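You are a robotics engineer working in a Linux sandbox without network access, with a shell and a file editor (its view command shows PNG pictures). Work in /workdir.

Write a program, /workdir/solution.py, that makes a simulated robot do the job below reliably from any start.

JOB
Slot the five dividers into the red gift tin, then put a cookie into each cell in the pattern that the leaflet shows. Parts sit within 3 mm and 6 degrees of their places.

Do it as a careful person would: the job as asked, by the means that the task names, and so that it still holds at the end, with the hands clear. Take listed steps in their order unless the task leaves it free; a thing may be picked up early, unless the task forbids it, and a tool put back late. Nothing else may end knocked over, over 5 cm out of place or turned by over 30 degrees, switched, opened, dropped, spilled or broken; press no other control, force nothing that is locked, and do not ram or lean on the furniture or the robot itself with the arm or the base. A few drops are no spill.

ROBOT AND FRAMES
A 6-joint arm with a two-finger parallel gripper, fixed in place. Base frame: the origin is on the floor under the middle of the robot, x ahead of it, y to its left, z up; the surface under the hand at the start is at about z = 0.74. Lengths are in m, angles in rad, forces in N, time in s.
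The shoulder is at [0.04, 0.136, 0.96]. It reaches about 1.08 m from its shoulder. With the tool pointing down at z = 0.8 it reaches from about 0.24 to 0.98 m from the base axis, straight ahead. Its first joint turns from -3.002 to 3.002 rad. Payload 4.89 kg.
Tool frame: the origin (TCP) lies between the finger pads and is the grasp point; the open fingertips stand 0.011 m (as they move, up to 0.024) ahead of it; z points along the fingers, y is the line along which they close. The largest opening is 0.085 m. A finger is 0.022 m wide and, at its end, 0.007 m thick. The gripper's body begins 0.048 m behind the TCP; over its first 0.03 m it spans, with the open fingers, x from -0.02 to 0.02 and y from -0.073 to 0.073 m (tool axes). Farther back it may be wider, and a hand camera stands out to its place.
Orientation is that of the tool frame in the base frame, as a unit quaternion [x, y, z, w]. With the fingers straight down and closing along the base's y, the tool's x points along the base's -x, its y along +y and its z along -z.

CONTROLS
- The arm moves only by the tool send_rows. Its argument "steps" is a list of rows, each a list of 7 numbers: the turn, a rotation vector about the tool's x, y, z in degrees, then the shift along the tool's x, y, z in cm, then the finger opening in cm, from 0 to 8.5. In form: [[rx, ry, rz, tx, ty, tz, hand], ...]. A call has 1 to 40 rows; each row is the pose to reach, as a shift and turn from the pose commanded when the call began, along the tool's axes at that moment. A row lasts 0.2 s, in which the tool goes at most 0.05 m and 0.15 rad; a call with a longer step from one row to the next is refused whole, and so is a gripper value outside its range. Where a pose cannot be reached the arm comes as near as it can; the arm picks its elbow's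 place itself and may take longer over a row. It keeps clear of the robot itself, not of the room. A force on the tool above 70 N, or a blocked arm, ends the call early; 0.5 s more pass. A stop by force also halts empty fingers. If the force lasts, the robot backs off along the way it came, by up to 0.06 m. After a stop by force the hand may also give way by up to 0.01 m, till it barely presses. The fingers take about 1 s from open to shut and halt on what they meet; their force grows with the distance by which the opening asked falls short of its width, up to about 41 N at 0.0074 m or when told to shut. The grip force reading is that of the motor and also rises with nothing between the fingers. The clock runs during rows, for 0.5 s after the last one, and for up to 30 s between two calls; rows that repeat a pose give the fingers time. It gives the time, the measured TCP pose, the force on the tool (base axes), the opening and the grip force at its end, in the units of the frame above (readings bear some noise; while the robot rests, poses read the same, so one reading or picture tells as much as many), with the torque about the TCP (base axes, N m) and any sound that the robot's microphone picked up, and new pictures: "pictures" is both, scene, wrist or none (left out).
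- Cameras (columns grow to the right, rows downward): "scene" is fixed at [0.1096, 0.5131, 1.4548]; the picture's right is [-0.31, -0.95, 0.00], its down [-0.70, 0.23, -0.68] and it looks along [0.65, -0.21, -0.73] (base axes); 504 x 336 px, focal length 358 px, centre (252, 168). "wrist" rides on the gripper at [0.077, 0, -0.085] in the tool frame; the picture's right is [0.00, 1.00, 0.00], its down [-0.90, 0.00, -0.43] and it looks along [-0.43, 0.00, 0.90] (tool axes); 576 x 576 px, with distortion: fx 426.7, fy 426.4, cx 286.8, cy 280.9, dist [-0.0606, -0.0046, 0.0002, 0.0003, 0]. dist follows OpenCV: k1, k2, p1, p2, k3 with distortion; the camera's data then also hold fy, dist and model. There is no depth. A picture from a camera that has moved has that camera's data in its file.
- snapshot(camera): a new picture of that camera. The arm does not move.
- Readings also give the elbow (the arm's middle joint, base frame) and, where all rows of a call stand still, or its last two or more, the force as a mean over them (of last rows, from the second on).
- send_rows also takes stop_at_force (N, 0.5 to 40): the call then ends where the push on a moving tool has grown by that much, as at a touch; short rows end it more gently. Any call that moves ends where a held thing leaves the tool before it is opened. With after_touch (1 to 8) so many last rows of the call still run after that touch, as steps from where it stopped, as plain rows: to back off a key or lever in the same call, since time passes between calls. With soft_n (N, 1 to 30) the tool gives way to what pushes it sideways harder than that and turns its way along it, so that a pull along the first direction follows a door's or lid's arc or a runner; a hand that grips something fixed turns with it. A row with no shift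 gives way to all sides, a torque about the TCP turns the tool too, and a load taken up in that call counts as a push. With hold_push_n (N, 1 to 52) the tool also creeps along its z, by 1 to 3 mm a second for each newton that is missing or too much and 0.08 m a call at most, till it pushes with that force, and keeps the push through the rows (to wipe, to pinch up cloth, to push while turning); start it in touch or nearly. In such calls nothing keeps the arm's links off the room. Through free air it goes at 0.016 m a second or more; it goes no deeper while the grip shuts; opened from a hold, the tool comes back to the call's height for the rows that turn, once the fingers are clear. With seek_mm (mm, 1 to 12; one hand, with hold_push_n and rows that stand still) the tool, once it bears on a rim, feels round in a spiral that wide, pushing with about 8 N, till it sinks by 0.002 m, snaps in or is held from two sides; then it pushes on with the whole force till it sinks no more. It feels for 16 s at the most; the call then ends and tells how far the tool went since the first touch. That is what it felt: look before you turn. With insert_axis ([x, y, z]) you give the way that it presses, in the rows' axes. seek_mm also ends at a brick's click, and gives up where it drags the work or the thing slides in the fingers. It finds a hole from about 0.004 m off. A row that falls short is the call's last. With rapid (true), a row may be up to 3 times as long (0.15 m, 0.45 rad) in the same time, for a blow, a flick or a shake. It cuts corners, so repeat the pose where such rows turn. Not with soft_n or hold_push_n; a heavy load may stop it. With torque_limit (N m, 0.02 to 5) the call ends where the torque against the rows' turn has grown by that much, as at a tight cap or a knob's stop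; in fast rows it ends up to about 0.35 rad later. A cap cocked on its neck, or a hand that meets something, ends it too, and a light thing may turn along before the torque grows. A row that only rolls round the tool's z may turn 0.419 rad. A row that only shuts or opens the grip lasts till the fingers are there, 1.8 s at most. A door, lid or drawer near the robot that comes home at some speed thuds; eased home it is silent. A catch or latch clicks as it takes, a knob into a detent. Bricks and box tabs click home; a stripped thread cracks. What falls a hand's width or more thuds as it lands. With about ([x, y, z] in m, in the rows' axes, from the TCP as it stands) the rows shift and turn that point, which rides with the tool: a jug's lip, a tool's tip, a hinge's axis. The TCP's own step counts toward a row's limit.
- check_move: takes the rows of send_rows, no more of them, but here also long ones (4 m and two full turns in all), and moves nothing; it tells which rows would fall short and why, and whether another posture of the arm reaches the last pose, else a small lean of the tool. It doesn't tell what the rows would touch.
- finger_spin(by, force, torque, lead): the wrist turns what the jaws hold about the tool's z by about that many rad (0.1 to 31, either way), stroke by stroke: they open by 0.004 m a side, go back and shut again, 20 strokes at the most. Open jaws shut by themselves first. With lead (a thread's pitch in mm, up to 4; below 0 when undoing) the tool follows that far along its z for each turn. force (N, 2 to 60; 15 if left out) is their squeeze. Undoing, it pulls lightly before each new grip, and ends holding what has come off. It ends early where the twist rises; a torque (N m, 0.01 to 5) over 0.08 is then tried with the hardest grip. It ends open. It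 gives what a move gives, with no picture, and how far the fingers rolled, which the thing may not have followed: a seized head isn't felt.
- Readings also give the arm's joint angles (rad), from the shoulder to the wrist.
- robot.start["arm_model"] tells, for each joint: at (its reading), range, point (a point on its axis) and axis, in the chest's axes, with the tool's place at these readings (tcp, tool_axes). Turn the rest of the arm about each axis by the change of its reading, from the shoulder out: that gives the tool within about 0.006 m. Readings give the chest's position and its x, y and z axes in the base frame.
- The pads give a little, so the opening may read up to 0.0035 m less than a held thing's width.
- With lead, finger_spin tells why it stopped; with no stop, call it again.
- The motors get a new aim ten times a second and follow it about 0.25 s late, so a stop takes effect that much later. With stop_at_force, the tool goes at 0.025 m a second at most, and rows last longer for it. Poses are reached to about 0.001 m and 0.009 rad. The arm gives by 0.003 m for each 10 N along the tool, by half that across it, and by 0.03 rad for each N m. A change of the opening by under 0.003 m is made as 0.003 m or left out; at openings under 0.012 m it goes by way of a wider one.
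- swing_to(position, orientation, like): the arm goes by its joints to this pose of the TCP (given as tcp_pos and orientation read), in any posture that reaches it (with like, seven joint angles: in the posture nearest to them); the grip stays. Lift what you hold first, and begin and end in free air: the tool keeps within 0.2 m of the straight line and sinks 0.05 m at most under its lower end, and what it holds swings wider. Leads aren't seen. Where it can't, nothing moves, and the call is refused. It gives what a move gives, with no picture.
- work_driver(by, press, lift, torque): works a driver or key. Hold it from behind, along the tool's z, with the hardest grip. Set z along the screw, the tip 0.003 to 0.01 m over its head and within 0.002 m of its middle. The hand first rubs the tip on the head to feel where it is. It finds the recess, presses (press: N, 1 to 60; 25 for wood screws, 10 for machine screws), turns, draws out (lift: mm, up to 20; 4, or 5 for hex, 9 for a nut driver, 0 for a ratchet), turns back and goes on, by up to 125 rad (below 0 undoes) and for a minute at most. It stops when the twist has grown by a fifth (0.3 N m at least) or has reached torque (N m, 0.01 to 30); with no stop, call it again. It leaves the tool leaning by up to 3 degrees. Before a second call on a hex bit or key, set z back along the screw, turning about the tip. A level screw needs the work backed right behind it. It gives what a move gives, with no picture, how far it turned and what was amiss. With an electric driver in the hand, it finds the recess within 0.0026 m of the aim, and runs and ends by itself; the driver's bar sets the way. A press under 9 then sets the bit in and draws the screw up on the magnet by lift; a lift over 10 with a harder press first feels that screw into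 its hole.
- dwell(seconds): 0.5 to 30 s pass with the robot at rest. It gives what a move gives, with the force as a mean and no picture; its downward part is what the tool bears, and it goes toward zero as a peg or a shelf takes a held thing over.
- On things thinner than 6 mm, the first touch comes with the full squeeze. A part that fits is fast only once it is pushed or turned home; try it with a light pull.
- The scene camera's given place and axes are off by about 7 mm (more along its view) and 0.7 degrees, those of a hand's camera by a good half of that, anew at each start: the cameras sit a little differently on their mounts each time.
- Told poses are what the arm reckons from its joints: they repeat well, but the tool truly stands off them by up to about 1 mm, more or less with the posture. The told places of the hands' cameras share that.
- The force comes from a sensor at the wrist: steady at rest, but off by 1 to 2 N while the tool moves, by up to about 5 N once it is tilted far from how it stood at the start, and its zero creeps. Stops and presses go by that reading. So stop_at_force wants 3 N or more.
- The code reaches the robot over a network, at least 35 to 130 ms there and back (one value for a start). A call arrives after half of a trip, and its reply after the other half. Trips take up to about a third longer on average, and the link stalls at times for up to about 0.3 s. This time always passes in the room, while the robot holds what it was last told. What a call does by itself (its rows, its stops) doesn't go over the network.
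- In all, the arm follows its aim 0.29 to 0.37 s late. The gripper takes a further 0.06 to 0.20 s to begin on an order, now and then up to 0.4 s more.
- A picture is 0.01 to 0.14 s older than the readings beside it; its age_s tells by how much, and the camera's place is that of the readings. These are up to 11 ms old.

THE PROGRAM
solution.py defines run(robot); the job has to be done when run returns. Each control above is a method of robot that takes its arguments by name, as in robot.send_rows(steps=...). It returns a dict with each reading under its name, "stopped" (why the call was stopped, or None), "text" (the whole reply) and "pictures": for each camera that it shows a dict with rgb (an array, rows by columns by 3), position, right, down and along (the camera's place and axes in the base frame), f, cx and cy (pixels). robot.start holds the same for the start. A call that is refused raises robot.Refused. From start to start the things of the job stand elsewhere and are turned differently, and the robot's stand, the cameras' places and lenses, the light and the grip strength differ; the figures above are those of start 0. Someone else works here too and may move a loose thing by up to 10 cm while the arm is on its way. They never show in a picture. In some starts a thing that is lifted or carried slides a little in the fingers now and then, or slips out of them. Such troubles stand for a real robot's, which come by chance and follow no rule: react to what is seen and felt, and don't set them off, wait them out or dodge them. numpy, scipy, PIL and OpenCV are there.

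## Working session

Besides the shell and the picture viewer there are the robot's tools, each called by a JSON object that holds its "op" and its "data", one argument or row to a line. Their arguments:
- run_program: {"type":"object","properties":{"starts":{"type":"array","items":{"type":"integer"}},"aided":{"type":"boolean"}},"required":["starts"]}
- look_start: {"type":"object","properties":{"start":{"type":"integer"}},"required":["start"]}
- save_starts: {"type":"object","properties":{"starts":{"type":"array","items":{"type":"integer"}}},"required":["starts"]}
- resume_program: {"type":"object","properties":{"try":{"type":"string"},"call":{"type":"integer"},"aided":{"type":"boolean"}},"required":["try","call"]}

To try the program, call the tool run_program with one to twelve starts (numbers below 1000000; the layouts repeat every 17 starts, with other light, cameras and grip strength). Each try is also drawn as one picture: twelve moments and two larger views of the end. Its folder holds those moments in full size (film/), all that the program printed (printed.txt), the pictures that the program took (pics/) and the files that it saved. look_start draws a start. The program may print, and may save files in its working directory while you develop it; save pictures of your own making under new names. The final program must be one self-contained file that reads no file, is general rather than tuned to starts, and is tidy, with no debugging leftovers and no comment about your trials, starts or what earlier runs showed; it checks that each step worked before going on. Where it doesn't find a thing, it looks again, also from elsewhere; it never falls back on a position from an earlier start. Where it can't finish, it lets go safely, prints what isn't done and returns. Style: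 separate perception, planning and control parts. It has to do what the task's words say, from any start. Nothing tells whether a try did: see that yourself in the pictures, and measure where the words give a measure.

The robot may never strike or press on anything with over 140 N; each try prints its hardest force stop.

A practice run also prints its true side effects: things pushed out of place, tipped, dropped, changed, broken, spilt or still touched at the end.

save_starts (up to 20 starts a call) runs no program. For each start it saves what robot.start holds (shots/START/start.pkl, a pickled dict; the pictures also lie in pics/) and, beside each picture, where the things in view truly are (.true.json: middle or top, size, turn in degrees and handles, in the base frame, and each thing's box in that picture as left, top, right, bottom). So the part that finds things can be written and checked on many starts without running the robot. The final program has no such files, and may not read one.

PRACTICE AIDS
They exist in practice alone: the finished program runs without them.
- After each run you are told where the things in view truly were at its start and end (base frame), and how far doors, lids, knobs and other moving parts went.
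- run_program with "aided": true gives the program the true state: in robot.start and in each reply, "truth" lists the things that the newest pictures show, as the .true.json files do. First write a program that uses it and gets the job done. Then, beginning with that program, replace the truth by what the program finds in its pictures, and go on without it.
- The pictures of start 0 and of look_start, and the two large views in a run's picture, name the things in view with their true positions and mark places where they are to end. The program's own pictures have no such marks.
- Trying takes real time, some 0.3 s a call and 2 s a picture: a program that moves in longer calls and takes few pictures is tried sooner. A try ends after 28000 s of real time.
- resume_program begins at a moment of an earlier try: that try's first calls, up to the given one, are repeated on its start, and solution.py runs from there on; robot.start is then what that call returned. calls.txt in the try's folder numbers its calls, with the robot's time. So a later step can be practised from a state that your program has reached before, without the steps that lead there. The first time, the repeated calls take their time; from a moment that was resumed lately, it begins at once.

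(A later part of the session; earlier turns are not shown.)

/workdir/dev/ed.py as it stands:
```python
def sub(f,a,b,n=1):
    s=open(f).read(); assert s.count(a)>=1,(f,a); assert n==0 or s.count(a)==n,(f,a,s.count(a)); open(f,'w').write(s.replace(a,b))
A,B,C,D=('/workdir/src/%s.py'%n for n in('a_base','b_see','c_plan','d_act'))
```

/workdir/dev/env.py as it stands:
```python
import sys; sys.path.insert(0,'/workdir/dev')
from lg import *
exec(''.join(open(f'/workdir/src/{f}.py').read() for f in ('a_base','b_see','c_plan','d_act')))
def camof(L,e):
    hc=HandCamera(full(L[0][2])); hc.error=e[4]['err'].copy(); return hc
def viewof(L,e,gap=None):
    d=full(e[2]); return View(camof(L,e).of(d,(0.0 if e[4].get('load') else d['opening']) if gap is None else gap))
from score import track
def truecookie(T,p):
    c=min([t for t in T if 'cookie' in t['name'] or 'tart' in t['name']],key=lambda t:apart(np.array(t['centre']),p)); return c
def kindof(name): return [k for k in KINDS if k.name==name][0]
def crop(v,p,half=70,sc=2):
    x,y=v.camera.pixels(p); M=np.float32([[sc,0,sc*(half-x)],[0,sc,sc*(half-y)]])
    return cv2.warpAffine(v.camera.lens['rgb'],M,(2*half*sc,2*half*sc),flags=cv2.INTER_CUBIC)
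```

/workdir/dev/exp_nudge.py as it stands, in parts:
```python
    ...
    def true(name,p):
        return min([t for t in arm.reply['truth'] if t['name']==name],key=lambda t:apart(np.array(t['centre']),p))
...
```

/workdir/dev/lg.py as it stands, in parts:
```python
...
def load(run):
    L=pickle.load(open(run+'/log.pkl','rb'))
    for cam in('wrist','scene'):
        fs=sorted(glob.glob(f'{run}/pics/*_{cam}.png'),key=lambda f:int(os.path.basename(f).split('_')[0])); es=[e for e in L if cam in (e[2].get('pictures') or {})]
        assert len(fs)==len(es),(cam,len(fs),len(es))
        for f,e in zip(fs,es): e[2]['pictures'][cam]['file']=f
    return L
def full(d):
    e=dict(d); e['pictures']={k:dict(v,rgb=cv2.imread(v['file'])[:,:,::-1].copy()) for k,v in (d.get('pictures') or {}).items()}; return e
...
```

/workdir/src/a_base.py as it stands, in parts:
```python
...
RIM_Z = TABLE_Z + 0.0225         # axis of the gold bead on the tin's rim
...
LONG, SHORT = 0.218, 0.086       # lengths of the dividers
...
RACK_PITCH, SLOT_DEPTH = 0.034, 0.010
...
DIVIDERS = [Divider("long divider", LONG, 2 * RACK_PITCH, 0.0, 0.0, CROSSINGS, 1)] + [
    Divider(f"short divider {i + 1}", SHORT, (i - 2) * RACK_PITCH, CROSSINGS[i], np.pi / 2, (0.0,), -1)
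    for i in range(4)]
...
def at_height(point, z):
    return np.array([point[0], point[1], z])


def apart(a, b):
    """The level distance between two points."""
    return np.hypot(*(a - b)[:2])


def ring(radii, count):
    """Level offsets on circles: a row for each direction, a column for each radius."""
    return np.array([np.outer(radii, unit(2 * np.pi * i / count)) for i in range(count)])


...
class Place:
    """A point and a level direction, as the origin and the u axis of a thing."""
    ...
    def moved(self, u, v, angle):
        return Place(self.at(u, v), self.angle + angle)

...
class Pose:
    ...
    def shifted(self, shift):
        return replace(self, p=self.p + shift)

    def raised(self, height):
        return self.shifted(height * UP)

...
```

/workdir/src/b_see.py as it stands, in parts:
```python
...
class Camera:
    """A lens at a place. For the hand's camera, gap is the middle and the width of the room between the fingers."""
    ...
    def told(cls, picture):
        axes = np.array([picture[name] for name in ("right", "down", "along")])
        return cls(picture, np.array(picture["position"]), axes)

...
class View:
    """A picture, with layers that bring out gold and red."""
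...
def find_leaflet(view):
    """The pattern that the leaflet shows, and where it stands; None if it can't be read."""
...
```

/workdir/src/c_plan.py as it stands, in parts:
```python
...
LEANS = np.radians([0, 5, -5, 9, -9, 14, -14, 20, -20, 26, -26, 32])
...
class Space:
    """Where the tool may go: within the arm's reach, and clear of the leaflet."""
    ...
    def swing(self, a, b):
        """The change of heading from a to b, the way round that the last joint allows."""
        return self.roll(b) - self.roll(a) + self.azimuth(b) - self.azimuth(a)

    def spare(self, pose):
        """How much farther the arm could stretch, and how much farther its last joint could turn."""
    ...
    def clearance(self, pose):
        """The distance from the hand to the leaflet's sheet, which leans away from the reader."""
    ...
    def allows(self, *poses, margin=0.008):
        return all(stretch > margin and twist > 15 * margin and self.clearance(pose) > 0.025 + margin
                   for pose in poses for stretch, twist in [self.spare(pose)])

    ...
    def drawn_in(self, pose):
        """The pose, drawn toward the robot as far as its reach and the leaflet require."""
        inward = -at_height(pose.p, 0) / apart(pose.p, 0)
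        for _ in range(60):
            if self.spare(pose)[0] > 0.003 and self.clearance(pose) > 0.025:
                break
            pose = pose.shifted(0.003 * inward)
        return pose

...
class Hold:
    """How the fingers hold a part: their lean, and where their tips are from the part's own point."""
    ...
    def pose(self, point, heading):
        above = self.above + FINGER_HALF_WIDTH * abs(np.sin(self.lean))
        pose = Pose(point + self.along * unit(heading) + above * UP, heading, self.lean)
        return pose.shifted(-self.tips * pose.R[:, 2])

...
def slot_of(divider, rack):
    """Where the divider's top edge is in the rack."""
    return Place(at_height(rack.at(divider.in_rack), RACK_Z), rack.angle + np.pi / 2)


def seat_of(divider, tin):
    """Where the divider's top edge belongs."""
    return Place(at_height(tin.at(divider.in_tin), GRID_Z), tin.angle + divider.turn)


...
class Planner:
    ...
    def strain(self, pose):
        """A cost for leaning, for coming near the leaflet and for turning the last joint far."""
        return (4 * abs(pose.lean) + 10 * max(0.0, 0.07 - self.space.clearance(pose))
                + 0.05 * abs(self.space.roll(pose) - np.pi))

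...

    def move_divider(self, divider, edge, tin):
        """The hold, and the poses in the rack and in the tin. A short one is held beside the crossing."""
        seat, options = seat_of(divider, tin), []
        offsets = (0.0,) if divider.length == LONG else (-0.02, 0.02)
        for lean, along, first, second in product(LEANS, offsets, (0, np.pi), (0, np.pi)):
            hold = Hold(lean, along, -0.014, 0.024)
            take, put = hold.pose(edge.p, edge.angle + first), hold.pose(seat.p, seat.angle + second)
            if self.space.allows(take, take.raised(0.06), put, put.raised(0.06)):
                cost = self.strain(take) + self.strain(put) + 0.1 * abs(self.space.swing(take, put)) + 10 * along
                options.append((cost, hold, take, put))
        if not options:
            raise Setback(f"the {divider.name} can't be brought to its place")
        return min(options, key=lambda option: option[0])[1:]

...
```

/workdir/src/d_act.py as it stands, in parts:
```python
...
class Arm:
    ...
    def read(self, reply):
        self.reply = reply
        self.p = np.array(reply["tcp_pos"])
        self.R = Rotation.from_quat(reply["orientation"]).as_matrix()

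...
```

```bash
cd /workdir && cat runs/036_start11/printed.txt | cut -c1-1500; cat dev/lg.py; python3 - <<'E'
exec(open('/workdir/dev/env.py').read())
L=load('runs/036_start11') if 'load' in globals() else None
print(len(L))
for i,e in enumerate(L):
    if e[4] and e[4].get('rack') and (i==0 or not L[i-1][4] or not L[i-1][4].get('rack') or not np.allclose(L[i-1][4]['rack'][0],e[4]['rack'][0])): print(i,e[3][-30:],np.round(e[4]['rack'][0]*1000,1),np.degrees(e[4]['rack'][1]).round(1),e[4]['nd'], e[4]['tin'] and (np.round(e[4]['tin'][0]*1000,1),np.degrees(e[4]['tin'][1]).round(1)))
for t in L[0][2]['truth']: print(t['name'],t['centre'],t.get('yaw'))
E
```

```text
Setback: practice fall of long divider
s0.90 notch ['0.00', '0.83'] err [-1. -1. -2.] z [0.74, 0.742] tilt 90 [752.4 479.7 739.3] [ 0. -1. -0.] False
drag
s0.90 notch ['0.91', '-0.00'] err [ 2.  1. -1.] z [0.74, 0.742] tilt 90 [750.  466.7 740.3] [ 0.  1. -0.] False
pinch 0.03 0.0025 [40. 45. -0.] [135. -45.   0.]
10.1 -0.1 pinch 0.003 0.014 [-135.  -45.   -0.] [45. 45. -0.]
2.1 Setback: practice fall of short divider 1
s0.57 notch ['0.74', '0.01'] err [ 0.  1. -1.] z [0.74, 0.771] tilt 98 [697.4 497.7 755.4] [-0.27 -0.95 -0.12] False
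pinch 0.03 0.008 [-79.  -1.  -7.] [45. 15.  0.]
1.6 s0.82 notch ['0.83', '0.00'] err [-1. -0.  0.] z [0.756, 0.759] tilt 90 [798.4 387.9 757.4] [-0.  1. -0.] False
pinch 0.03 0.0025 [46. 45. -0.] [135. -45.   0.]
1.0 pinch 0.003 0.014 [45. 45. -0.] [-135.  -45.   -0.]
1.0 Setback: practice fall of short divider 2
s0.39 notch ['1.37', '-0.10'] err [0. 1. 1.] z [0.74, 0.77] tilt 0 [752.3 449.5 756. ] [-0.   -0.01  1.  ] False
pinch 0.003 0.014 [82. -0. -0.] [45.  0. -0.]
0.9 Setback: practice fall of short divider 3
s0.34 notch ['1.14', '-0.10'] err [-1.  1.  1.] z [0.74, 0.77] tilt 0 [763.9 478.7 756.3] [-0.  0.  1.] False
pinch 0.003 0.014 [92. -0.  0.] [45.  0. -0.]
1.6 Setback: the short divider 4 can't be brought to its place
s0.11 notch ['0.07', '-0.06'] err [122. 153.  54.] z [0.744, 0.774] tilt 0 [822.9 747.1 812.9] [-0.16  0.08  0.98] False
Setback: the short divider 4 is not back in the rack
s0.11 notch ['-0.12', '0.03'] err [126. 154.  41.] z [0.744, 0.774] tilt 0 [826.9 748.4 800.4] [0.04 0.67 0.74] False
pinch 0.003 0.014 [-44.  -9.  43.] [-135.  -15.   -0.]
Setback: the fingers missed the short divider 4
Setback: the arm fell short of its aim
s0.23 notch ['0.13', '-0.05'] err [116. 170.  47.] z [0.744, 0.774] tilt 0 [817.3 763.6 806.4] [ 0.13 -0.43  0.89] False
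Setback: the short divider 4 is not back in the rack
s0.23 notch ['0.11', '-0.07'] err [119. 167.  51.] z [0.744, 0.774] tilt 0 [820.1 761.2 810. ] [-0.21  0.34  0.92] False
Setback: the short divider 4 is not back in the rack
Not done: short divider 4
import pickle,glob,cv2,numpy as np,json,os
from scipy.spatial.transform import Rotation as Rot
np.set_printoptions(precision=4,suppress=True,linewidth=220)
def load(run):
    L=pickle.load(open(run+'/log.pkl','rb'))
    for cam in('wrist','scene'):
        fs=sorted(glob.glob(f'{run}/pics/*_{cam}.png'),key=lambda f:int(os.path.basename(f).split('_')[0])); es=[e for e in L if cam in (e[2].get('pictures') or {})]
        assert len(fs)==len(es),(cam,len(fs),len(es))
        for f,e in zip(fs,es): e[2]['pictures'][cam]['file']=f
    return L
def full(d):
    e=dict(d); e['pictures']={k:dict(v,rgb=cv2.imread(v['file'])[:,:,::-1].copy()) for k,v in (d.get('pictures') or {}).items()}; return e
def sheet(ims,cols,out,sc=1.0,labels=None):
    o=[]
    for i,im in enumerate(ims):
        im=cv2.resize(np.ascontiguousarray(im[:,:,::-1]),None,fx=sc,fy=sc,interpolation=cv2.INTER_AREA if sc<1 else cv2.INTER_CUBIC)
        if labels: cv2.putText(im,str(labels[i]),(3,14),0,0.45,(0,255,255),1)
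        o.append(im)
    h=max(i.shape[0] for i in o); w=max(i.shape[1] for i in o)
    o=[cv2.copyMakeBorder(i,0,h-i.shape[0],0,w-i.shape[1],0) for i in o]
    while len(o)%cols: o.append(np.zeros_like(o[0]))
    cv2.imwrite(out,np.vstack([np.hstack(o[i:i+cols]) for i in range(0,len(o),cols)]))
233
3 /survey/search/overviews/scene [857.9 328.2 761. ] 316.3 5 None
11 sight_divider/look/travel/move [849.9 334.2 761. ] 315.1 5 (array([682.4, 581. , 762.5]), np.float64(36.4))
12 ot_in/grip_divider/travel/move [851.1 336.  776. ] 315.0 5 (array([682.4, 581. , 762.5]), np.float64(36.4))
60 ot_in/grip_divider/travel/move [850.5 336.1 776. ] 314.9 5 (array([681.4, 581.1, 762.5]), np.float64(36.4))
71 ot_in/grip_divider/travel/move [850.7 335.6 776. ] 315.1 4 (array([683.1, 581.8, 762.5]), np.float64(36.4))
121 ot_in/grip_divider/travel/move [850.7 335.1 776. ] 314.9 4 (array([681.7, 582.5, 762.5]), np.float64(36.4))
132 ot_in/grip_divider/travel/move [850.4 335.3 776. ] 314.8 3 (array([682.2, 581.1, 762.5]), np.float64(36.4))
155 ot_in/grip_divider/travel/move [850.6 335.4 776. ] 314.7 3 (array([682. , 581. , 762.5]), np.float64(36.4))
166 ot_in/grip_divider/travel/move [850.5 335.6 776. ] 314.9 2 (array([681.7, 580.8, 762.5]), np.float64(36.3))
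189 ot_in/grip_divider/travel/move [850.4 335.7 776. ] 315.0 2 (array([681.6, 580.5, 762.5]), np.float64(36.4))
gift tin [0.683, 0.581, 0.752] 36.0
long divider [0.899, 0.287, 0.761] 45.0
short divider [0.802, 0.383, 0.761] 45.0
short divider [0.826, 0.359, 0.761] 45.0
short divider [0.851, 0.335, 0.761] 45.0
short divider [0.875, 0.311, 0.761] 45.0
pineapple tart [0.541, 0.729, 0.755] -122.0
pineapple tart [0.576, 0.68, 0.755] -153.0
pandan cookie [0.629, 0.79, 0.752] 44.0
pandan cookie [0.666, 0.74, 0.752] -1.0
chocolate cashew cookie [0.454, 0.667, 0.754] 97.0
chocolate cashew cookie [0.489, 0.618, 0.754] -169.0
strawberry cookie [0.585, 0.759, 0.752] 69.0
strawberry cookie [0.622, 0.71, 0.752] -136.0
snow cookie [0.499, 0.699, 0.754] 114.0
snow cookie [0.531, 0.647, 0.754] -18.0
```

```bash
cd /workdir && python3 - <<'E'
exec(open('/workdir/dev/env.py').read())
L=load('runs/036_start11')
sp=Space(L[0][2]); 
lf=None
for e in L[:6]:
    if 'scene' in (e[2].get('pictures') or {}):
        v=View(Camera.told(full(e[2])['pictures']['scene'])); lf=find_leaflet(v)
        print(lf and (lf.place.p,np.degrees(lf.place.angle)))
        if lf: break
sp.leaflet=lf.place
print(sp.shoulder,sp.length)
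st=L[190][4]
tin=Place(*st['tin']); rack=Place(*st['rack'])
div=DIVIDERS[4]; edge=slot_of(div,rack); seat=seat_of(div,tin)
print(edge.p,seat.p)
for lean in np.radians([0,9,14,20,26,32,38,-9,-14,-20,-26,-32]):
  for along in (-0.02,0.02):
    hold=Hold(lean,along,-0.014,0.024)
    o=[]
    for first in (0,np.pi):
        t=hold.pose(edge.p,edge.angle+first); o.append('T %5.0f %5.0f %5.0f|'%(1000*min(sp.spare(t)[0],sp.spare(t.raised(.06))[0]),np.degrees(sp.spare(t)[1]),1000*sp.clearance(t)))
    for first in (0,np.pi):
        t=hold.pose(seat.p,seat.angle+first); o.append('P %5.0f %5.0f %5.0f|'%(1000*min(sp.spare(t)[0],sp.spare(t.raised(.06))[0]),np.degrees(sp.spare(t)[1]),1000*sp.clearance(t)))
    print('%4.0f %5.2f'%(np.degrees(lean),along),*o)
E
```

```text
(array([0.9317, 0.6526, 0.796 ]), np.float64(-39.75094745043805))
[0.06   0.0002 0.9601] 0.8170602901432709
[0.8744 0.3116 0.776 ] [0.7348 0.6196 0.774 ]
   0 -0.02 T    63    29   236| T    26   143   237| P     3    89    85| P    -1    84    76|
   0  0.02 T    26    27   202| T    63   141   273| P    -1    86    76| P     3    82    85|
   9 -0.02 T   102    30   258| T   -15   144   225| P     6    91    90| P    -7    87    72|
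   9  0.02 T    66    28   224| T    22   143   261| P     3    89    81| P    -1    84    81|
  14 -0.02 T   123    30   271| T   -37   146   219| P     7    93    92| P   -11    88    70|
  14  0.02 T    87    29   237| T    -1   144   255| P     5    90    84| P    -4    86    78|
  20 -0.02 T   147    31   286| T   -65   147   199| P     7    95    95| P   -16    90    67|
  20  0.02 T   111    29   252| T   -28   146   234| P     7    92    86| P    -8    87    75|
  26 -0.02 T   169    31   301| T   -92   149   177| P     7    97    97| P   -21    92    63|
  26  0.02 T   133    29   267| T   -55   148   211| P     8    94    88| P   -12    89    72|
  32 -0.02 T   190    30   316| T  -118   151   155| P     6    99    97| P   -27    94    60|
  32  0.02 T   154    28   280| T   -81   150   190| P     9    97    88| P   -16    91    68|
  38 -0.02 T   207    29   323| T  -144   153   135| P     5   102    95| P   -32    97    56|
  38  0.02 T   171    28   287| T  -106   152   169| P     9    99    86| P   -21    94    65|
  -9 -0.02 T    22    27   216| T    66   142   250| P    -1    86    81| P     3    81    81|
  -9  0.02 T   -15    26   183| T   102   140   286| P    -7    83    72| P     6    79    90|
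 -14 -0.02 T    -1    26   206| T    87   141   257| P    -4    84    78| P     5    80    84|
 -14  0.02 T   -37    24   174| T   123   140   293| P   -11    82    70| P     7    77    92|
 -20 -0.02 T   -28    24   195| T   111   141   265| P    -8    83    75| P     7    78    86|
 -20  0.02 T   -65    23   163| T   147   139   301| P   -16    80    67| P     7    75    95|
 -26 -0.02 T   -55    22   184| T   133   141   273| P   -12    81    72| P     8    76    88|
 -26  0.02 T   -92    21   153| T   169   139   309| P   -21    78    63| P     7    73    97|
 -32 -0.02 T   -81    20   175| T   154   142   280| P   -16    79    68| P     9    73    88|
 -32  0.02 T  -118    19   144| T   190   140   316| P   -27    76    60| P     6    71    97|
```

```bash
cd /workdir && ls runs/036_start11 runs/036_start11/pics | head -20; ls shots | tr '\n' ' '; ls dev
```

```text
runs/036_start11:
calls.txt
film
film.png
log.pkl
pics
printed.txt
solution.py

runs/036_start11/pics:
000_scene.json
000_scene.png
000_wrist.json
000_wrist.png
001_scene.json
001_scene.png
002_scene.json
002_scene.png
003_scene.json
003_scene.png
0 1 10 11 12 13 14 15 16 2 3 4 5 6 7 8 9 base.py
calls.py
chk.py
ctl0.py
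drops.py
dropstat.py
ed.py
env.py
ev.py
events.py
exp1.py
exp_drop.py
exp_nudge.py
fall.py
incell.py
lg.py
mkexp.sh
mkfall.sh
mknudge.py
mont.py
oracle.py
p0.py
per0.py
per1.py
per2.py
per3.py
per4.py
proto.py
rec.py
score.py
seq.py
src_v1
t_all.py
t_loose.py
t_probe.py
t_regrip.py
```

{"op": "save_starts", "data": {
  "starts": [1711,1728,1745,1762,1779,1796,1813,1830,1708,1725,1714,1731,1716,1733]
}}

```text
shots/1711: start.pkl, pics/000_scene.true.json, pics/000_wrist.true.json
shots/1728: start.pkl, pics/000_scene.true.json, pics/000_wrist.true.json
shots/1745: start.pkl, pics/000_scene.true.json, pics/000_wrist.true.json
shots/1762: start.pkl, pics/000_scene.true.json, pics/000_wrist.true.json
shots/1779: start.pkl, pics/000_scene.true.json, pics/000_wrist.true.json
shots/1796: start.pkl, pics/000_scene.true.json, pics/000_wrist.true.json
shots/1813: start.pkl, pics/000_scene.true.json, pics/000_wrist.true.json
shots/1830: start.pkl, pics/000_scene.true.json, pics/000_wrist.true.json
shots/1708: start.pkl, pics/000_scene.true.json, pics/000_wrist.true.json
shots/1725: start.pkl, pics/000_scene.true.json, pics/000_wrist.true.json
shots/1714: start.pkl, pics/000_scene.true.json, pics/000_wrist.true.json
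shots/1731: start.pkl, pics/000_scene.true.json, pics/000_wrist.true.json
shots/1716: start.pkl, pics/000_scene.true.json, pics/000_wrist.true.json
shots/1733: start.pkl, pics/000_scene.true.json, pics/000_wrist.true.json
```

```bash
cd /workdir && python3 - <<'E'
import json,glob,numpy as np,pickle
for s in sorted(map(int,[p.split('/')[1] for p in glob.glob('shots/*')]),key=lambda s:(s%17,s)):
    T=json.load(open(f'shots/{s}/pics/000_scene.true.json'))
    T=T if isinstance(T,list) else T.get('things',T)
    st=pickle.load(open(f'shots/{s}/start.pkl','rb'))
    g=lambda n:[ (np.round(t['centre'],3).tolist(),t.get('yaw')) for t in T if t['name']==n]
    print(s%17,s,g('gift tin'),g('long divider'),np.round(st['tcp_pos'],3))
E
```

```text
0 0 [([0.661, 0.398, 0.752], 50.0)] [([0.899, 0.145, 0.761], 45.0)] [0.548 0.208 0.995]
1 1 [([0.762, 0.327, 0.752], 129.0)] [([0.969, 0.145, 0.761], 45.0)] [ 0.631 -0.05   1.078]
2 2 [([0.734, 0.407, 0.752], -130.0)] [([1.005, 0.181, 0.761], 45.0)] [0.368 0.284 1.026]
3 3 [([0.742, 0.383, 0.752], -120.0)] [([1.005, 0.181, 0.761], 45.0)] [0.641 0.01  1.034]
4 4 [([0.625, 0.413, 0.752], 13.0)] [([0.828, 0.216, 0.761], 45.0)] [0.069 0.5   1.014]
5 5 [([0.613, 0.362, 0.752], 30.0)] [([0.863, 0.181, 0.761], 45.0)] [0.385 0.303 1.02 ]
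6 6 [([0.703, 0.477, 0.752], -137.0)] [([0.899, 0.216, 0.761], 45.0)] [0.534 0.171 1.068]
7 7 [([0.76, 0.368, 0.752], 147.0)] [([1.005, 0.18, 0.761], 45.0)] [0.348 0.52  1.078]
8 8 [([0.867, 0.425, 0.752], -44.0)] [([0.899, 0.216, 0.761], 45.0)] [0.524 0.054 1.066]
8 1708 [([0.868, 0.425, 0.752], -44.0)] [([0.899, 0.216, 0.761], 45.0)] [0.132 0.537 1.034]
8 1725 [([0.868, 0.425, 0.752], -44.0)] [([0.899, 0.216, 0.761], 45.0)] [0.171 0.412 1.062]
9 9 [([0.746, 0.272, 0.752], 46.0)] [([0.934, 0.11, 0.761], 45.0)] [0.152 0.48  1.018]
10 10 [([0.785, 0.433, 0.752], -68.0)] [([0.934, 0.181, 0.761], 45.0)] [0.416 0.483 1.05 ]
11 11 [([0.683, 0.581, 0.752], 36.0)] [([0.899, 0.287, 0.761], 45.0)] [0.556 0.07  0.985]
11 1711 [([0.683, 0.58, 0.752], 36.0)] [([0.899, 0.286, 0.761], 45.0)] [0.024 0.442 1.036]
11 1728 [([0.683, 0.581, 0.752], 36.0)] [([0.899, 0.287, 0.761], 45.0)] [0.546 0.124 0.997]
11 1745 [([0.683, 0.58, 0.752], 36.0)] [([0.899, 0.286, 0.761], 45.0)] [0.527 0.191 1.077]
11 1762 [([0.683, 0.58, 0.752], 36.0)] [([0.899, 0.286, 0.761], 45.0)] [0.046 0.644 1.014]
11 1779 [([0.683, 0.581, 0.752], 36.0)] [([0.899, 0.287, 0.761], 45.0)] [0.564 0.062 1.05 ]
11 1796 [([0.683, 0.58, 0.752], 36.0)] [([0.899, 0.286, 0.761], 45.0)] [0.35  0.413 1.051]
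11 1813 [([0.683, 0.581, 0.752], 36.0)] [([0.899, 0.287, 0.761], 45.0)] [0.482 0.344 0.979]
11 1830 [([0.683, 0.58, 0.752], 36.0)] [([0.899, 0.286, 0.761], 45.0)] [0.124 0.491 1.06 ]
12 12 [([0.65, 0.448, 0.752], 155.0)] [([0.863, 0.251, 0.761], 45.0)] [0.084 0.452 0.984]
13 13 [([0.696, 0.332, 0.752], 179.0)] [([0.934, 0.18, 0.761], 45.0)] [0.283 0.334 1.061]
14 14 [([0.759, 0.518, 0.752], 77.0)] [([0.934, 0.251, 0.761], 45.0)] [0.076 0.425 1.036]
14 1714 [([0.759, 0.518, 0.752], 77.0)] [([0.934, 0.251, 0.761], 45.0)] [0.51  0.283 1.06 ]
14 1731 [([0.759, 0.518, 0.752], 77.0)] [([0.934, 0.251, 0.761], 45.0)] [0.236 0.592 1.04 ]
15 15 [([0.698, 0.408, 0.752], -153.0)] [([0.899, 0.216, 0.761], 45.0)] [0.455 0.295 1.071]
16 16 [([0.878, 0.431, 0.752], 137.0)] [([1.005, 0.11, 0.761], 45.0)] [ 0.51  -0.07   1.038]
16 1716 [([0.878, 0.43, 0.752], 137.0)] [([1.005, 0.11, 0.761], 45.0)] [0.283 0.422 0.987]
16 1733 [([0.878, 0.43, 0.752], 137.0)] [([1.005, 0.11, 0.761], 45.0)] [0.133 0.487 0.988]
```

```bash
cd /workdir && ls runs | tr '\n' ' '; echo; python3 dev/score.py 02 2>&1 | cut -c1-150; python3 dev/events.py 026 027 028 029 2>&1 | grep MOVED | cut -c1-170 | head -40
```

```text
002_start1 003_start5 004_start5 005_start11 005_start16 005_start2 005_start8 006_start11 007_start16 008_start9 009_start9 010_start9 011_start0 011_start9 012_start9 013_start9 014_start9 015_start9 016_start9 017_start9 018_start0 018_start13 018_start4 018_start9 019_start0 019_start2 020_start11 020_start16 020_start2 020_start8 021_start0 021_start16 021_start3 021_start8 022_start0 022_start16 022_start3 022_start8 023_start2 024_start11 024_start14 024_start16 024_start8 025_start2 026_start2 027_start2 028_start18 028_start19 028_start20 028_start21 028_start22 028_start23 029_start19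 029_start25 029_start28 029_start31 030_start2 031_start2 031_start4 032_start2 032_start4 033_start2 033_start4 034_start2 034_start4 035_start13 035_start4 035_start8 036_start11 036_start13 036_start16 
Traceback (most recent call last):
  File "/workdir/dev/score.py", line 43, in <module>
    for run in sorted(glob.glob(f'runs/{p}*'),key=lambda r:int(r.split('start')[1])): score(run)
                                                                                      ~~~~~^^^^^
  File "/workdir/dev/score.py", line 22, in score
    L=pickle.load(open(run+'/log.pkl','rb')); T=final(L)
                  ~~~~^^^^^^^^^^^^^^^^^^^^^
FileNotFoundError: [Errno 2] No such file or directory: 'runs/021_start0/log.pkl'
```

```bash
cd /workdir && python3 dev/score.py 024 028 029 2>&1 | cut -c1-150; python3 dev/events.py 024 028 029 034 035 036 2>&1 | grep -v SLIDE | cut -c1-170 | head -40
```

```text
024_start8 t 529 tin 2 div 1.4 dz 0 tilt 0 PAT OK ck 0.6 2.1 0.9 0.3 0.4 2.3 1.1 1.3 0.7 0.5 231.9* 245.8*
024_start11 t 443 tin 1 div 0.9 dz 0 tilt 0 PAT OK ck 0.5 0.8 0.2 1.1 1.6 2.7 1.1 0.2 0.8 0.8 190.3* 151.2*
024_start14 t 563 tin 3 div 1.0 dz 0 tilt 0 PAT OK ck 1.6 0.3 1.2 1.4 0.8 4.8* 1.1 1.3 2.8 2.1
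024_start16 t 497 tin 2 div 1.3 dz 0 tilt 2 PAT OK ck 0.4 1.2 1.3 0.9 0.8 3.7* 1.4 0.5 1.6 1.6 193.8* 322.8* 172.5*
028_start18 t 385 tin 0 div 1.0 dz 0 tilt 0 PAT OK ck 0.4 0.4 0.4 0.4 0.4 0.8 0.8 1.0 1.0 1.0 337.6* 370.0* 360.5* 180.4*
028_start19 t 134 tin 91 div 272.4 dz 12 tilt 0 ____________________ ck 286.5* 227.2* 282.7* 222.3* 298.6* 239.0* 279.8* 219.0* 292.7* 231.8*
028_start20 t 413 tin 1 div 1.0 dz 0 tilt 0 PAT OK ck 1.1 1.7 0.5 0.3 1.3 1.5 1.3 1.5 0.8 1.8
028_start21 t 172 tin 1 div 220.2 dz 26 tilt 12 ____________________ ck 222.6* 170.0* 276.9* 225.8* 206.8* 146.2* 248.0* 198.1* 208.5* 147.4*
028_start22 t 394 tin 1 div 1.3 dz 0 tilt 0 PAT OK ck 0.8 0.4 0.6 0.4 1.9 0.6 0.6 0.6 1.2 1.1 198.6* 394.7* 300.7*
028_start23 t 369 tin 0 div 0.9 dz 0 tilt 0 PAT OK ck 0.5 0.9 0.8 0.9 1.1 0.5 0.4 1.5 0.6 0.6
029_start19 t 403 tin 0 div 0.8 dz 0 tilt 0 PAT OK ck 0.2 0.5 0.5 1.1 0.9 0.9 0.3 0.5 1.0 0.9 168.6*
029_start25 t 537 tin 4 div 0.9 dz 0 tilt 0 PAT OK ck 0.5 0.9 0.5 0.8 0.6 2.5 0.6 0.7 0.9 2.0 232.5* 462.5* 242.8*
029_start28 t 431 tin 0 div 0.6 dz 0 tilt 0 PAT OK ck 1.0 0.5 1.3 0.4 0.6 0.8 0.4 1.2 1.0 1.0 150.6*
029_start31 t 430 tin 0 div 0.8 dz 0 tilt 0 PAT OK ck 1.1 0.7 0.2 0.3 0.9 0.4 0.7 1.4 1.0 0.5 169.5*
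024_start14 182 MOVED pandan cookie l/grip_cookie/look/travel/move 51 mm tcp before [-50.  47.  78.] after [ 2. -1. 44.]
024_start16 118 MOVED pineapple tart l/grip_cookie/look/travel/move 73 mm tcp before [48. 49. 81.] after [-0.  1. 42.]
028_start19 6 MOVED gift tin calibrate/travel/move 91 mm tcp before [-43.  23. 125.] after [ 6. 46. 85.]
029_start25 133 MOVED pineapple tart l/grip_cookie/look/travel/move 62 mm tcp before [48. 48. 81.] after [-2. -2. 44.]
029_start31 120 MOVED pineapple tart centre/nudge/feel 6 mm tcp before [ 3. -1. 35.] after [10. -2. 35.]
029_start31 185 MOVED snow cookie l/grip_cookie/look/travel/move 87 mm tcp before [18. 66. 79.] after [-2. -2. 45.]
036_start11 28 MOVED long divider _work/retrieve/drag/feel 16 mm tcp before [-1. -1. 25.] after [ -8. -19.  25.]
```

View /workdir/runs/036_start11/film.png

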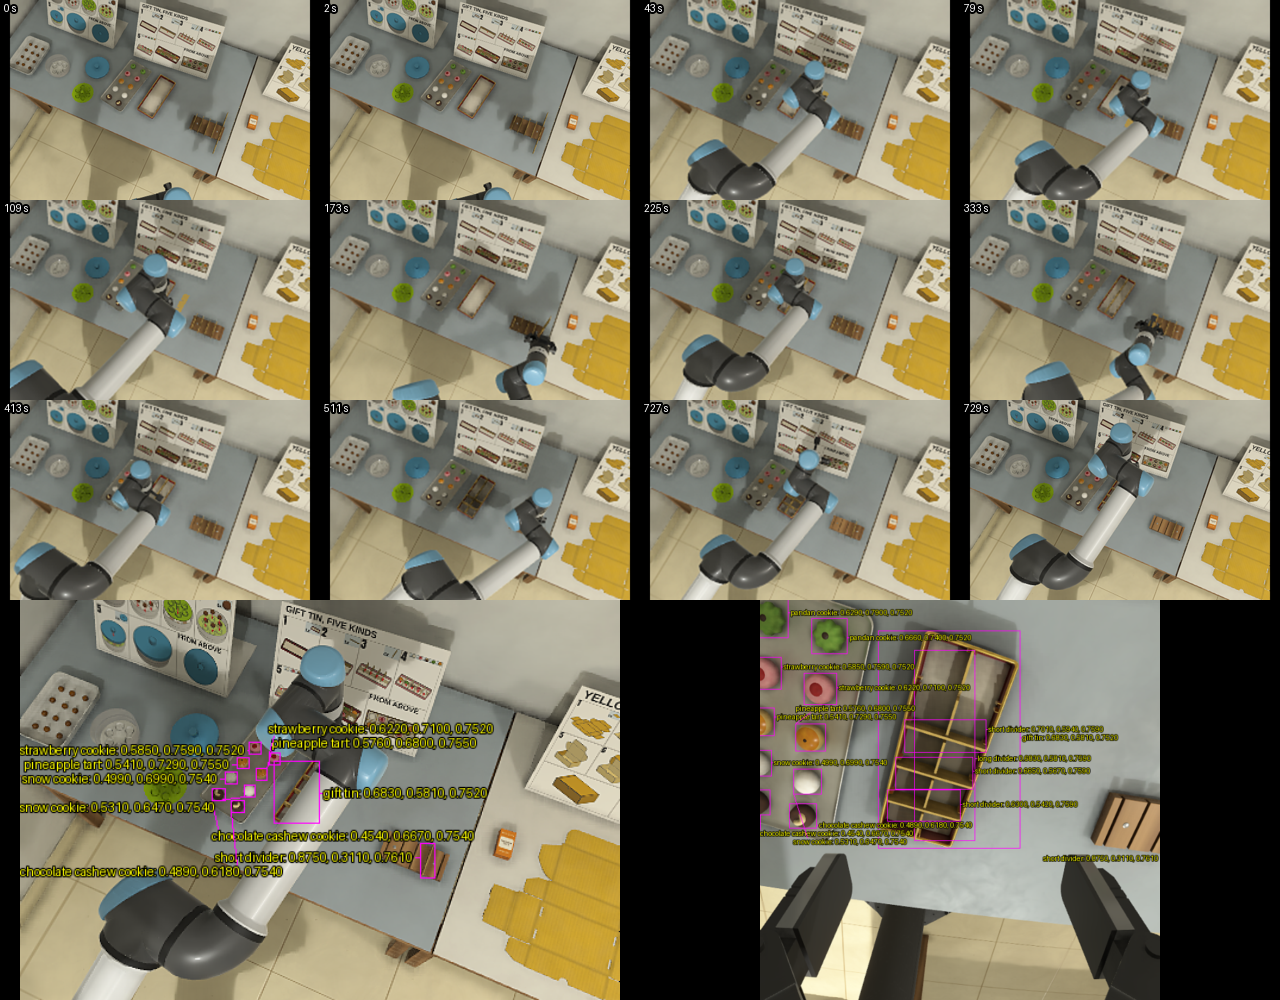

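```bash
cd /workdir && cat dev/t_all.py dev/fall.py; python3 -c "
import json
for t in (lambda T: T if isinstance(T,list) else T['things'])(json.load(open('shots/11/pics/000_scene.true.json'))): print({k:t[k] for k in t if k in('name','centre','size','yaw','tilt')})"
```

```text
__name__='x'
exec(open('/workdir/dev/t_loose.py').read())
for p in sys.argv[1:]:
  for run in sorted(glob.glob(f'runs/{p}*')):
    L=load(run); last=None
    for k,g in enumerate(groups(L)):
        views,d,around,golden,plain,T=setting(L,g); key=str(T)
        if key==last: continue
        last=key; print(run[5:],k,end=' '); plate=find_divider(views,d,around,golden,plain)
        if plate is None: print('none'); continue
        t=min(T,key=lambda t:np.linalg.norm(np.array(t['centre'])-plate.p)); h=abs(plate.R[2])@plate.half
        print('err',np.round(1000*(plate.p-t['centre']),1),'dz',np.round(1000*(plate.p[2]+np.array([-h,h])-t['foot_top_z']),1),'tilt',t['tilt'],'%.0f'%np.degrees(np.arccos(plate.R[2,2])),'yaw',t['yaw'],'%.0f'%np.degrees(np.arctan2(plate.R[1,0],plate.R[0,0])))

# practice only: let each divider fall once on its way
_rng=None; _done=set()
_approach=Job.approach_tin
def _fall(self,goal,hover):
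    global _rng
    if _rng is None: _rng=np.random.default_rng(int(abs(self.robot.start['tcp_pos'][0])*1e4)+SEED)
    d=self.dividers_left[0]
    if d.name not in _done and DIVIDERS.index(d) in WHICH:
        _done.add(d.name)
        st=self.arm.pose; path=self.space.route(st,self.space.over(st),self.space.over(goal().raised(hover))); k=int(np.clip(_rng.uniform(*SPAN)*len(path),1,len(path)-1))
        path=path+path[-1:]*3
        self.arm.move(*path[:k])
        c=_rng.choice(CANTS); self.arm.opening=0.0; c and self.arm.move(replace(self.arm.pose,cant=c)); self.arm.opening=0.02
        try: self.arm.move(*[replace(p,cant=c) for p in path[k:k+3]])
        except Setback: pass
        self.arm.grip(0.02); self.load=None; self.released_at=self.arm.p
        raise Setback('practice fall of '+d.name)
    return _approach(self,goal,hover)
Job.approach_tin=_fall
_sl=Job.sight_loose
def _sl2(self,d):
    plate,b=_sl(self,d)
    T=[t for t in self.arm.reply.get('truth',[]) if 'divider' in t['name']]
    if T:
        t=min(T,key=lambda t:np.linalg.norm(np.array(t['centre'])-plate.p)); print('err',np.round(1000*(plate.p-t['centre'])),'z',t['foot_top_z'],'tilt',t['tilt'],end=' ')
    return plate,b
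Job.sight_loose=_sl2
def _work(self):
    if all(self.persist(step) for step in (self.survey, self.calibrate, self.locate_rack)):
        all(self.persist(self.slot_in, divider, mend=self.retrieve) for divider in DIVIDERS[:max(WHICH)+1])
    self.cells_left=[]
Job.work=_work
{'name': 'gift tin', 'centre': [0.683, 0.581, 0.752], 'size': [0.226, 0.094, 0.024], 'yaw': 36.0, 'tilt': 0}
{'name': 'long divider', 'centre': [0.899, 0.287, 0.761], 'size': [0.218, 0.003, 0.03], 'yaw': 45.0, 'tilt': 0}
{'name': 'short divider', 'centre': [0.802, 0.383, 0.761], 'size': [0.086, 0.003, 0.03], 'yaw': 45.0, 'tilt': 0}
{'name': 'short divider', 'centre': [0.826, 0.359, 0.761], 'size': [0.086, 0.003, 0.03], 'yaw': 45.0, 'tilt': 0}
{'name': 'short divider', 'centre': [0.851, 0.335, 0.761], 'size': [0.086, 0.003, 0.03], 'yaw': 45.0, 'tilt': 0}
{'name': 'short divider', 'centre': [0.875, 0.311, 0.761], 'size': [0.086, 0.003, 0.03], 'yaw': 45.0, 'tilt': 0}
{'name': 'pineapple tart', 'centre': [0.541, 0.729, 0.755], 'size': [0.029, 0.029, 0.022], 'yaw': -122.0, 'tilt': 0}
{'name': 'pineapple tart', 'centre': [0.576, 0.68, 0.755], 'size': [0.029, 0.029, 0.022], 'yaw': -153.0, 'tilt': 0}
{'name': 'pandan cookie', 'centre': [0.629, 0.79, 0.752], 'size': [0.029, 0.029, 0.016], 'yaw': 44.0, 'tilt': 0}
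{'name': 'pandan cookie', 'centre': [0.666, 0.74, 0.752], 'size': [0.029, 0.029, 0.016], 'yaw': -1.0, 'tilt': 0}
{'name': 'chocolate cashew cookie', 'centre': [0.454, 0.667, 0.754], 'size': [0.029, 0.029, 0.019], 'yaw': 97.0, 'tilt': 0}
{'name': 'chocolate cashew cookie', 'centre': [0.489, 0.618, 0.754], 'size': [0.029, 0.029, 0.019], 'yaw': -169.0, 'tilt': 0}
{'name': 'strawberry cookie', 'centre': [0.585, 0.759, 0.752], 'size': [0.029, 0.029, 0.016], 'yaw': 69.0, 'tilt': 0}
{'name': 'strawberry cookie', 'centre': [0.622, 0.71, 0.752], 'size': [0.029, 0.029, 0.016], 'yaw': -136.0, 'tilt': 0}
{'name': 'snow cookie', 'centre': [0.499, 0.699, 0.754], 'size': [0.029, 0.029, 0.02], 'yaw': 114.0, 'tilt': 0}
{'name': 'snow cookie', 'centre': [0.531, 0.647, 0.754], 'size': [0.029, 0.029, 0.02], 'yaw': -18.0, 'tilt': 0}
```

```bash
cd /workdir && for r in runs/02[4-9]* runs/03*; do echo "$r: $(grep -a -o 'Setback: [^\n]*' $r/printed.txt | grep -v practice | cut -c10-70 | sort | uniq -c | tr '\n' ';' | tr -s ' ')"; done; python3 dev/events.py 024 028 029 034 035 036 2>&1 | grep SLIDE | awk '{print $1,$4,$5}' | sort | uniq -c
```

```text
runs/024_start11:  1 the short divider 2 was ;
runs/024_start14:  1 the pa;
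runs/024_start16:  1 stopped i; 1 the pi;
runs/024_start8: 
runs/025_start2: 
runs/026_start2: 
runs/027_start2: 
runs/028_start18: 
runs/028_start19:  4 the lo; 1 the pictures of the ti; 1 the ti;
runs/028_start20: 
runs/028_start21:  1 stopped i; 1 the pictures of the ti; 4 the short divider 3 was ;
runs/028_start22:  1 stopped i;
runs/028_start23: 
runs/029_start19: 
runs/029_start25:  1 the pi;
runs/029_start28: 
runs/029_start31:  1 the s;
runs/030_start2:  4 the short divider 1 lies where it ca; 1 the short divider 1 would ;
runs/031_start2:  4 the short divider 1 lies where it ca; 1 the short divider 1 would ;
runs/031_start4:  4 the short divider 1 lies where it ca; 1 the short divider 1 would ;
runs/032_start2:  1 a part ca; 2 stopped i; 3 the short divider 1 is ; 4 the short divider 2 is ;
runs/032_start4:  1 stopped i; 3 the fi; 1 the short divider 1 is ; 2 the short divider 2 would ; 1 the short divider 3 is ; 2 the short divider 4 is ;
runs/033_start2: 
runs/033_start4:  7 the fi;
runs/034_start2:  1 stopped i;
runs/034_start4:  2 stopped i; 1 the fi; 3 the lo;
runs/035_start13:  5 the short divider 1 is ;
runs/035_start4:  1 stopped i;
runs/035_start8: 
runs/036_start11:  1 the arm fell short of its aim; 1 the fi; 1 the short divider 4 ca; 3 the short divider 4 is ;
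runs/036_start13:  1 the lo; 1 the short divider 1 is ;
runs/036_start16: 
      5 024_start14 short divider
      3 024_start16 short divider
      1 028_start20 short divider
      1 028_start21 short divider
      1 028_start22 chocolate cashew
      1 028_start22 short divider
      1 029_start28 long divider
      2 029_start28 short divider
      1 029_start28 snow cookie
      1 029_start31 pineapple tart
      1 034_start2 long divider
      9 034_start2 short divider
      2 034_start4 long divider
      3 035_start13 long divider
      1 035_start13 short divider
      3 035_start4 long divider
      7 035_start4 short divider
      5 035_start8 long divider
      8 035_start8 short divider
      2 036_start11 long divider
      2 036_start11 short divider
      4 036_start13 long divider
     10 036_start13 short divider
      2 036_start16 long divider
      6 036_start16 short divider
```

```bash
cd /workdir && grep -a -H "stopped i" runs/*/printed.txt | sed 's/.*\(runs[^:]*\):.*\(stopped i.*\)/\1 \2/' | cut -c1-260; python3 dev/events.py 024 028 029 2>&1 | grep SLIDE | cut -c1-140
```

```text
runs/004_start5/printed.txt stopped in row 9: the force on the tool changed by as much as was asked; the commanded pose now lies on the row's line, as far along as the tool got 
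runs/004_start5/printed.txt stopped in row 9: the force on the tool changed by as much as was asked; the commanded pose now lies on the row's line, as far along as the tool got 
runs/004_start5/printed.txt stopped in row 9: the force on the tool changed by as much as was asked; the commanded pose now lies on the row's line, as far along as the tool got 
runs/004_start5/printed.txt stopped in row 9: the force on the tool changed by as much as was asked; the commanded pose now lies on the row's line, as far along as the tool got 
runs/004_start5/printed.txt stopped in row 9: the force on the tool changed by as much as was asked; the commanded pose now lies on the row's line, as far along as the tool got 
runs/012_start9/printed.txt stopped in row 1: the held thing left the tool; the commanded pose is now the measured one
runs/012_start9/printed.txt stopped in row 1: the held thing left the tool; the commanded pose is now the measured one
runs/021_start16/printed.txt stopped in row 4: the held thing left the tool; the commanded pose is now the measured one
runs/021_start3/printed.txt stopped in row 4: the held thing left the tool; the commanded pose is now the measured one
runs/024_start16/printed.txt stopped in row 5: the held thing left the tool; the commanded pose is now the measured one
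runs/028_start21/printed.txt stopped in row 11: the held thing left the tool; the commanded pose is now the measured one
runs/028_start22/printed.txt stopped in row 5: the held thing left the tool; the commanded pose is now the measured one
runs/032_start2/printed.txt stopped in row 7: the held thing left the tool; the commanded pose is now the measured one
runs/032_start2/printed.txt stopped in row 6: the held thing left the tool; the commanded pose is now the measured one
runs/032_start4/printed.txt stopped in row 5: the held thing left the tool; the commanded pose is now the measured one
runs/034_start2/printed.txt stopped in row 5: the held thing left the tool; the commanded pose is now the measured one
runs/034_start4/printed.txt stopped in row 5: the held thing left the tool; the commanded pose is now the measured one
runs/034_start4/printed.txt stopped in row 6: the held thing left the tool; the commanded pose is now the measured one
runs/035_start4/printed.txt stopped in row 5: the held thing left the tool; the commanded pose is now the measured one
024_start14 38 SLIDE short divider tin/sight_tin/look/travel/move [-0.3  0.2  4.3] tilt 6
024_start14 41 SLIDE short divider slot_in/feel [ 1.4 -0.3 -2.5] tilt 0
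024_start14 52 SLIDE short divider tin/sight_tin/look/travel/move [-0.   0.3  3.2] tilt 4
024_start14 55 SLIDE short divider slot_in/feel [ 0.8  0.1 -2. ] tilt 0
024_start14 66 SLIDE short divider tin/sight_tin/look/travel/move [2.5 0.2 0.2] tilt 0
024_start16 37 SLIDE short divider slot_in/move [-2.7  0.4 29.3] tilt 0
024_start16 44 SLIDE short divider slot_in/move [-1.   0.6  2.3] tilt 3
024_start16 48 SLIDE short divider slot_in/feel [ 1.2 -0.4 -0.8] tilt 0
028_start20 38 SLIDE short divider tin/sight_tin/look/travel/move [-0.4  2.3 -0.2] tilt 0
028_start21 57 SLIDE short divider tin/sight_tin/look/travel/move [22.3 -8.4 35.4] tilt 13
028_start22 26 SLIDE short divider slot_in/move [-0.8  0.3 29.8] tilt 0
028_start22 100 SLIDE chocolate cashew cookie fill/approach_tin/travel/move [-0.3 -0.5  3.2] tilt 0
029_start28 16 SLIDE long divider tin/sight_tin/look/travel/move [ 0.  -0.4  3.5] tilt 0
029_start28 30 SLIDE short divider tin/sight_tin/look/travel/move [-0.7  0.4  2.9] tilt 4
029_start28 33 SLIDE short divider slot_in/feel [ 1.6 -0.1 -1.4] tilt 0
029_start28 78 SLIDE snow cookie tin/sight_tin/look/travel/move [ 0.2 -0.3 -4.3] tilt 0
029_start31 113 SLIDE pineapple tart fill/approach_tin/travel/move [ 0.2  0.6 -0.1] tilt 3
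```

```bash
cd /workdir && cat > dev/t_reach.py <<'E'
exec(open('/workdir/dev/env.py').read())
import pickle
def things(s):
    T=json.load(open(f'shots/{s}/pics/000_scene.true.json')); return T if isinstance(T,list) else T['things']
def setup(s):
    st=pickle.load(open(f'shots/{s}/start.pkl','rb')); sp=Space(st); T=things(s)
    lf=find_leaflet(View(Camera.told(st['pictures']['scene']))); sp.leaflet=lf and lf.place
    t=[t for t in T if t['name']=='gift tin'][0]; tin=Place(at_height(t['centre'],RIM_Z),np.radians(t['yaw']))
    l=[t for t in T if t['name']=='long divider'][0]; rack=Place(np.array(l['centre']),-np.pi/4).moved(-2*RACK_PITCH,0,0)
    return st,sp,tin,rack
if __name__=='__main__':
  for s in list(range(17))+[1711,1728,1745,1762,1708,1725,1714,1731,1716,1733]:
    st,sp,tin,rack=setup(s); o=[]
    for d in DIVIDERS:
        seat=seat_of(d,tin); best=[]
        for leans in (LEANS[:1],LEANS[:5],LEANS):
            best.append(max(sp.spare(p.raised(0.06))[0] for lean in leans for al in ((0,) if d.length==LONG else(-.02,.02)) for w in(0,np.pi) for p in [Hold(lean,al,-0.014,0.024).pose(seat.p,seat.angle+w)] if sp.clearance(p)>0.033 and sp.spare(p)[1]>0.12))
        o.append('%3.0f/%3.0f/%3.0f'%tuple(1000*np.array(best)))
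    print(s%17,s,np.round(sp.shoulder,3),sp.leaflet is not None,*o)
E
python3 dev/t_reach.py
```

```text
0 0 [0.06 0.   0.96] True 196/238/332 264/277/298 222/234/254 180/191/209 137/147/165
1 1 [0.06 0.   0.96] True 142/152/170 143/184/276 156/198/291 167/209/304 175/218/314
2 2 [0.06 0.   0.96] True 130/171/262  73/ 84/106 115/127/150 157/170/194 198/212/238
3 3 [0.06 0.   0.96] True 135/172/256  87/106/146 125/146/188 164/185/229 201/224/271
4 4 [0.06 0.   0.96] True 217/257/344 285/301/335 245/260/291 204/218/247 163/176/204
5 5 [0.06 0.   0.96] True 256/300/375 322/322/322 278/278/278 234/234/234 191/191/191
6 6 [0.06 0.   0.96] True 116/159/255  53/ 56/ 60  96/100/105 140/144/149 184/187/193
7 7 [ 0.06 -0.    0.96] True 126/147/189 108/144/225 132/169/252 154/192/278 174/213/302
8 8 [ 0.06 -0.    0.96] True   5/ 18/ 44  42/ 84/176  30/ 72/162  16/ 57/146   1/ 40/128
9 9 [0.06 0.   0.96] True 179/219/308 247/265/301 207/224/258 167/183/214 126/141/171
10 10 [ 0.06 -0.    0.96] True  72/ 78/ 86  79/121/192  88/131/202  95/138/211 100/143/216
11 11 [0.06 0.   0.96] True  65/108/180 133/136/140  89/ 92/ 96  46/ 49/ 52   2/  5/  8
12 12 [0.06 0.   0.96] True 176/196/236 160/196/278 183/220/306 204/243/331 223/262/354
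13 13 [0.06 0.   0.96] True 199/238/320 149/167/204 189/207/247 228/247/289 266/287/332
14 14 [0.06 0.   0.96] True  47/ 80/153 110/139/199  77/105/163  43/ 70/125   8/ 34/ 87
15 15 [0.06 0.   0.96] True 160/203/277  96/ 97/ 99 139/141/143 183/185/187 227/229/230
16 16 [ 0.06 -0.    0.96] True  -7/  6/ 34 -13/ 26/114   4/ 44/133  19/ 59/150  31/ 73/164
11 1711 [0.06 0.   0.96] True  66/109/181 134/137/141  90/ 93/ 97  46/ 49/ 53   2/  5/  9
11 1728 [0.06 0.   0.96] True  65/108/180 133/136/140  89/ 92/ 96  45/ 48/ 52   2/  5/  8
11 1745 [ 0.06 -0.    0.96] True  65/108/180 133/136/140  89/ 92/ 96  46/ 49/ 52   2/  5/  8
11 1762 [ 0.06 -0.    0.96] True  66/108/181 133/137/141  90/ 93/ 97  46/ 49/ 53   2/  5/  9
8 1708 [0.06 0.   0.96] True   4/ 17/ 43  42/ 84/176  30/ 71/162  16/ 56/146  -0/ 39/127
8 1725 [0.06 0.   0.96] True   4/ 17/ 43  42/ 84/176  30/ 71/162  16/ 56/146  -0/ 40/127
14 1714 [0.06 0.   0.96] True  47/ 80/153 110/139/199  77/105/163  43/ 70/125   8/ 34/ 87
14 1731 [0.06 0.   0.96] True  47/ 80/153 110/139/199  77/105/163  43/ 70/125   8/ 34/ 87
16 1716 [ 0.06 -0.    0.96] True  -7/  7/ 34 -13/ 27/114   4/ 44/133  19/ 60/150  32/ 73/165
16 1733 [ 0.06 -0.    0.96] True  -7/  7/ 34 -12/ 27/114   4/ 44/133  19/ 60/150  32/ 73/165
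```

```bash
cd /workdir && cp -r src dev/src_v2 && python3 - <<'E'
exec(open('dev/ed.py').read())
# reach
sub(C,'''    def move_divider(self, divider, edge, tin):
        """The hold, and the poses in the rack and in the tin. A short one is held beside the crossing."""
        seat, options = seat_of(divider, tin), []
        offsets = (0.0,) if divider.length == LONG else (-0.02, 0.02)
        for lean, along, first, second in product(LEANS, offsets, (0, np.pi), (0, np.pi)):
            hold = Hold(lean, along, -0.014, 0.024)
            take, put = hold.pose(edge.p, edge.angle + first), hold.pose(seat.p, seat.angle + second)
            if self.space.allows(take, take.raised(0.06), put, put.raised(0.06)):
                cost = self.strain(take) + self.strain(put) + 0.1 * abs(self.space.swing(take, put)) + 10 * along
                options.append((cost, hold, take, put))
''','''    def seatings(self, divider, tin):
        """The holds and poses that put a divider in its seat. A short one is held beside the crossing."""
        seat, offsets = seat_of(divider, tin), (0.0,) if divider.length == LONG else (-0.02, 0.02)
        holds = [Hold(lean, along, -0.014, 0.024) for lean, along in product(LEANS, offsets)]
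        puts = [(hold, hold.pose(seat.p, seat.angle + way)) for hold, way in product(holds, (0, np.pi))]
        return [(hold, put) for hold, put in puts if self.space.allows(put, put.raised(0.06))]

    def reaches(self, tin):
        """Whether all the seats are within reach, with a little to spare."""
        farther = Place(tin.p - 0.003 * inward(tin.p), tin.angle)
        return all(self.seatings(divider, farther) for divider in DIVIDERS)

    def move_divider(self, divider, edge, tin):
        """The hold, and the poses in the rack and in the tin."""
        options = []
        for (hold, put), way in product(self.seatings(divider, tin), (0, np.pi)):
            take = hold.pose(edge.p, edge.angle + way)
            if self.space.allows(take, take.raised(0.06)):
                cost = self.strain(take) + self.strain(put) + 0.1 * abs(self.space.swing(take, put)) + 10 * hold.along
                options.append((cost, hold, take, put))
''')
sub(A,'''def ring(radii, count):''','''def inward(point):
    """The level direction from this point toward the robot."""
    return -at_height(point, 0) / apart(point, 0)


def ring(radii, count):''')
sub(C,'''        inward = -at_height(pose.p, 0) / apart(pose.p, 0)
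        for _ in range(60):''','''        for _ in range(60):''')
sub(C,"pose = pose.shifted(0.003 * inward)","pose = pose.shifted(0.003 * inward(pose.p))")
E
grep -n "inward" src/*.py
```

```text
src/a_base.py:112:def inward(point):
src/c_plan.py:84:            pose = pose.shifted(0.003 * inward(pose.p))
src/c_plan.py:183:        for closing, width, inward, size, tips, depths in (
src/c_plan.py:187:                y, z = way * closing, side * inward * np.cos(slant) + along * np.sin(slant)
src/c_plan.py:189:                corner = u * along + side * (depth - size / 2) * inward
src/c_plan.py:190:                middle = corner - FINGER_HALF_WIDTH * np.sign(side * x @ inward) * x
src/c_plan.py:271:        farther = Place(tin.p - 0.003 * inward(tin.p), tin.angle)
src/d_act.py:495:        inward = -at_height(pose.p, 0) / apart(pose.p, 0)
src/d_act.py:496:        self.arm.travel(self.space.drawn_in(Pose(at_height(pose.p, TABLE_Z + 0.25) + 0.1 * inward, pose.heading)))
```

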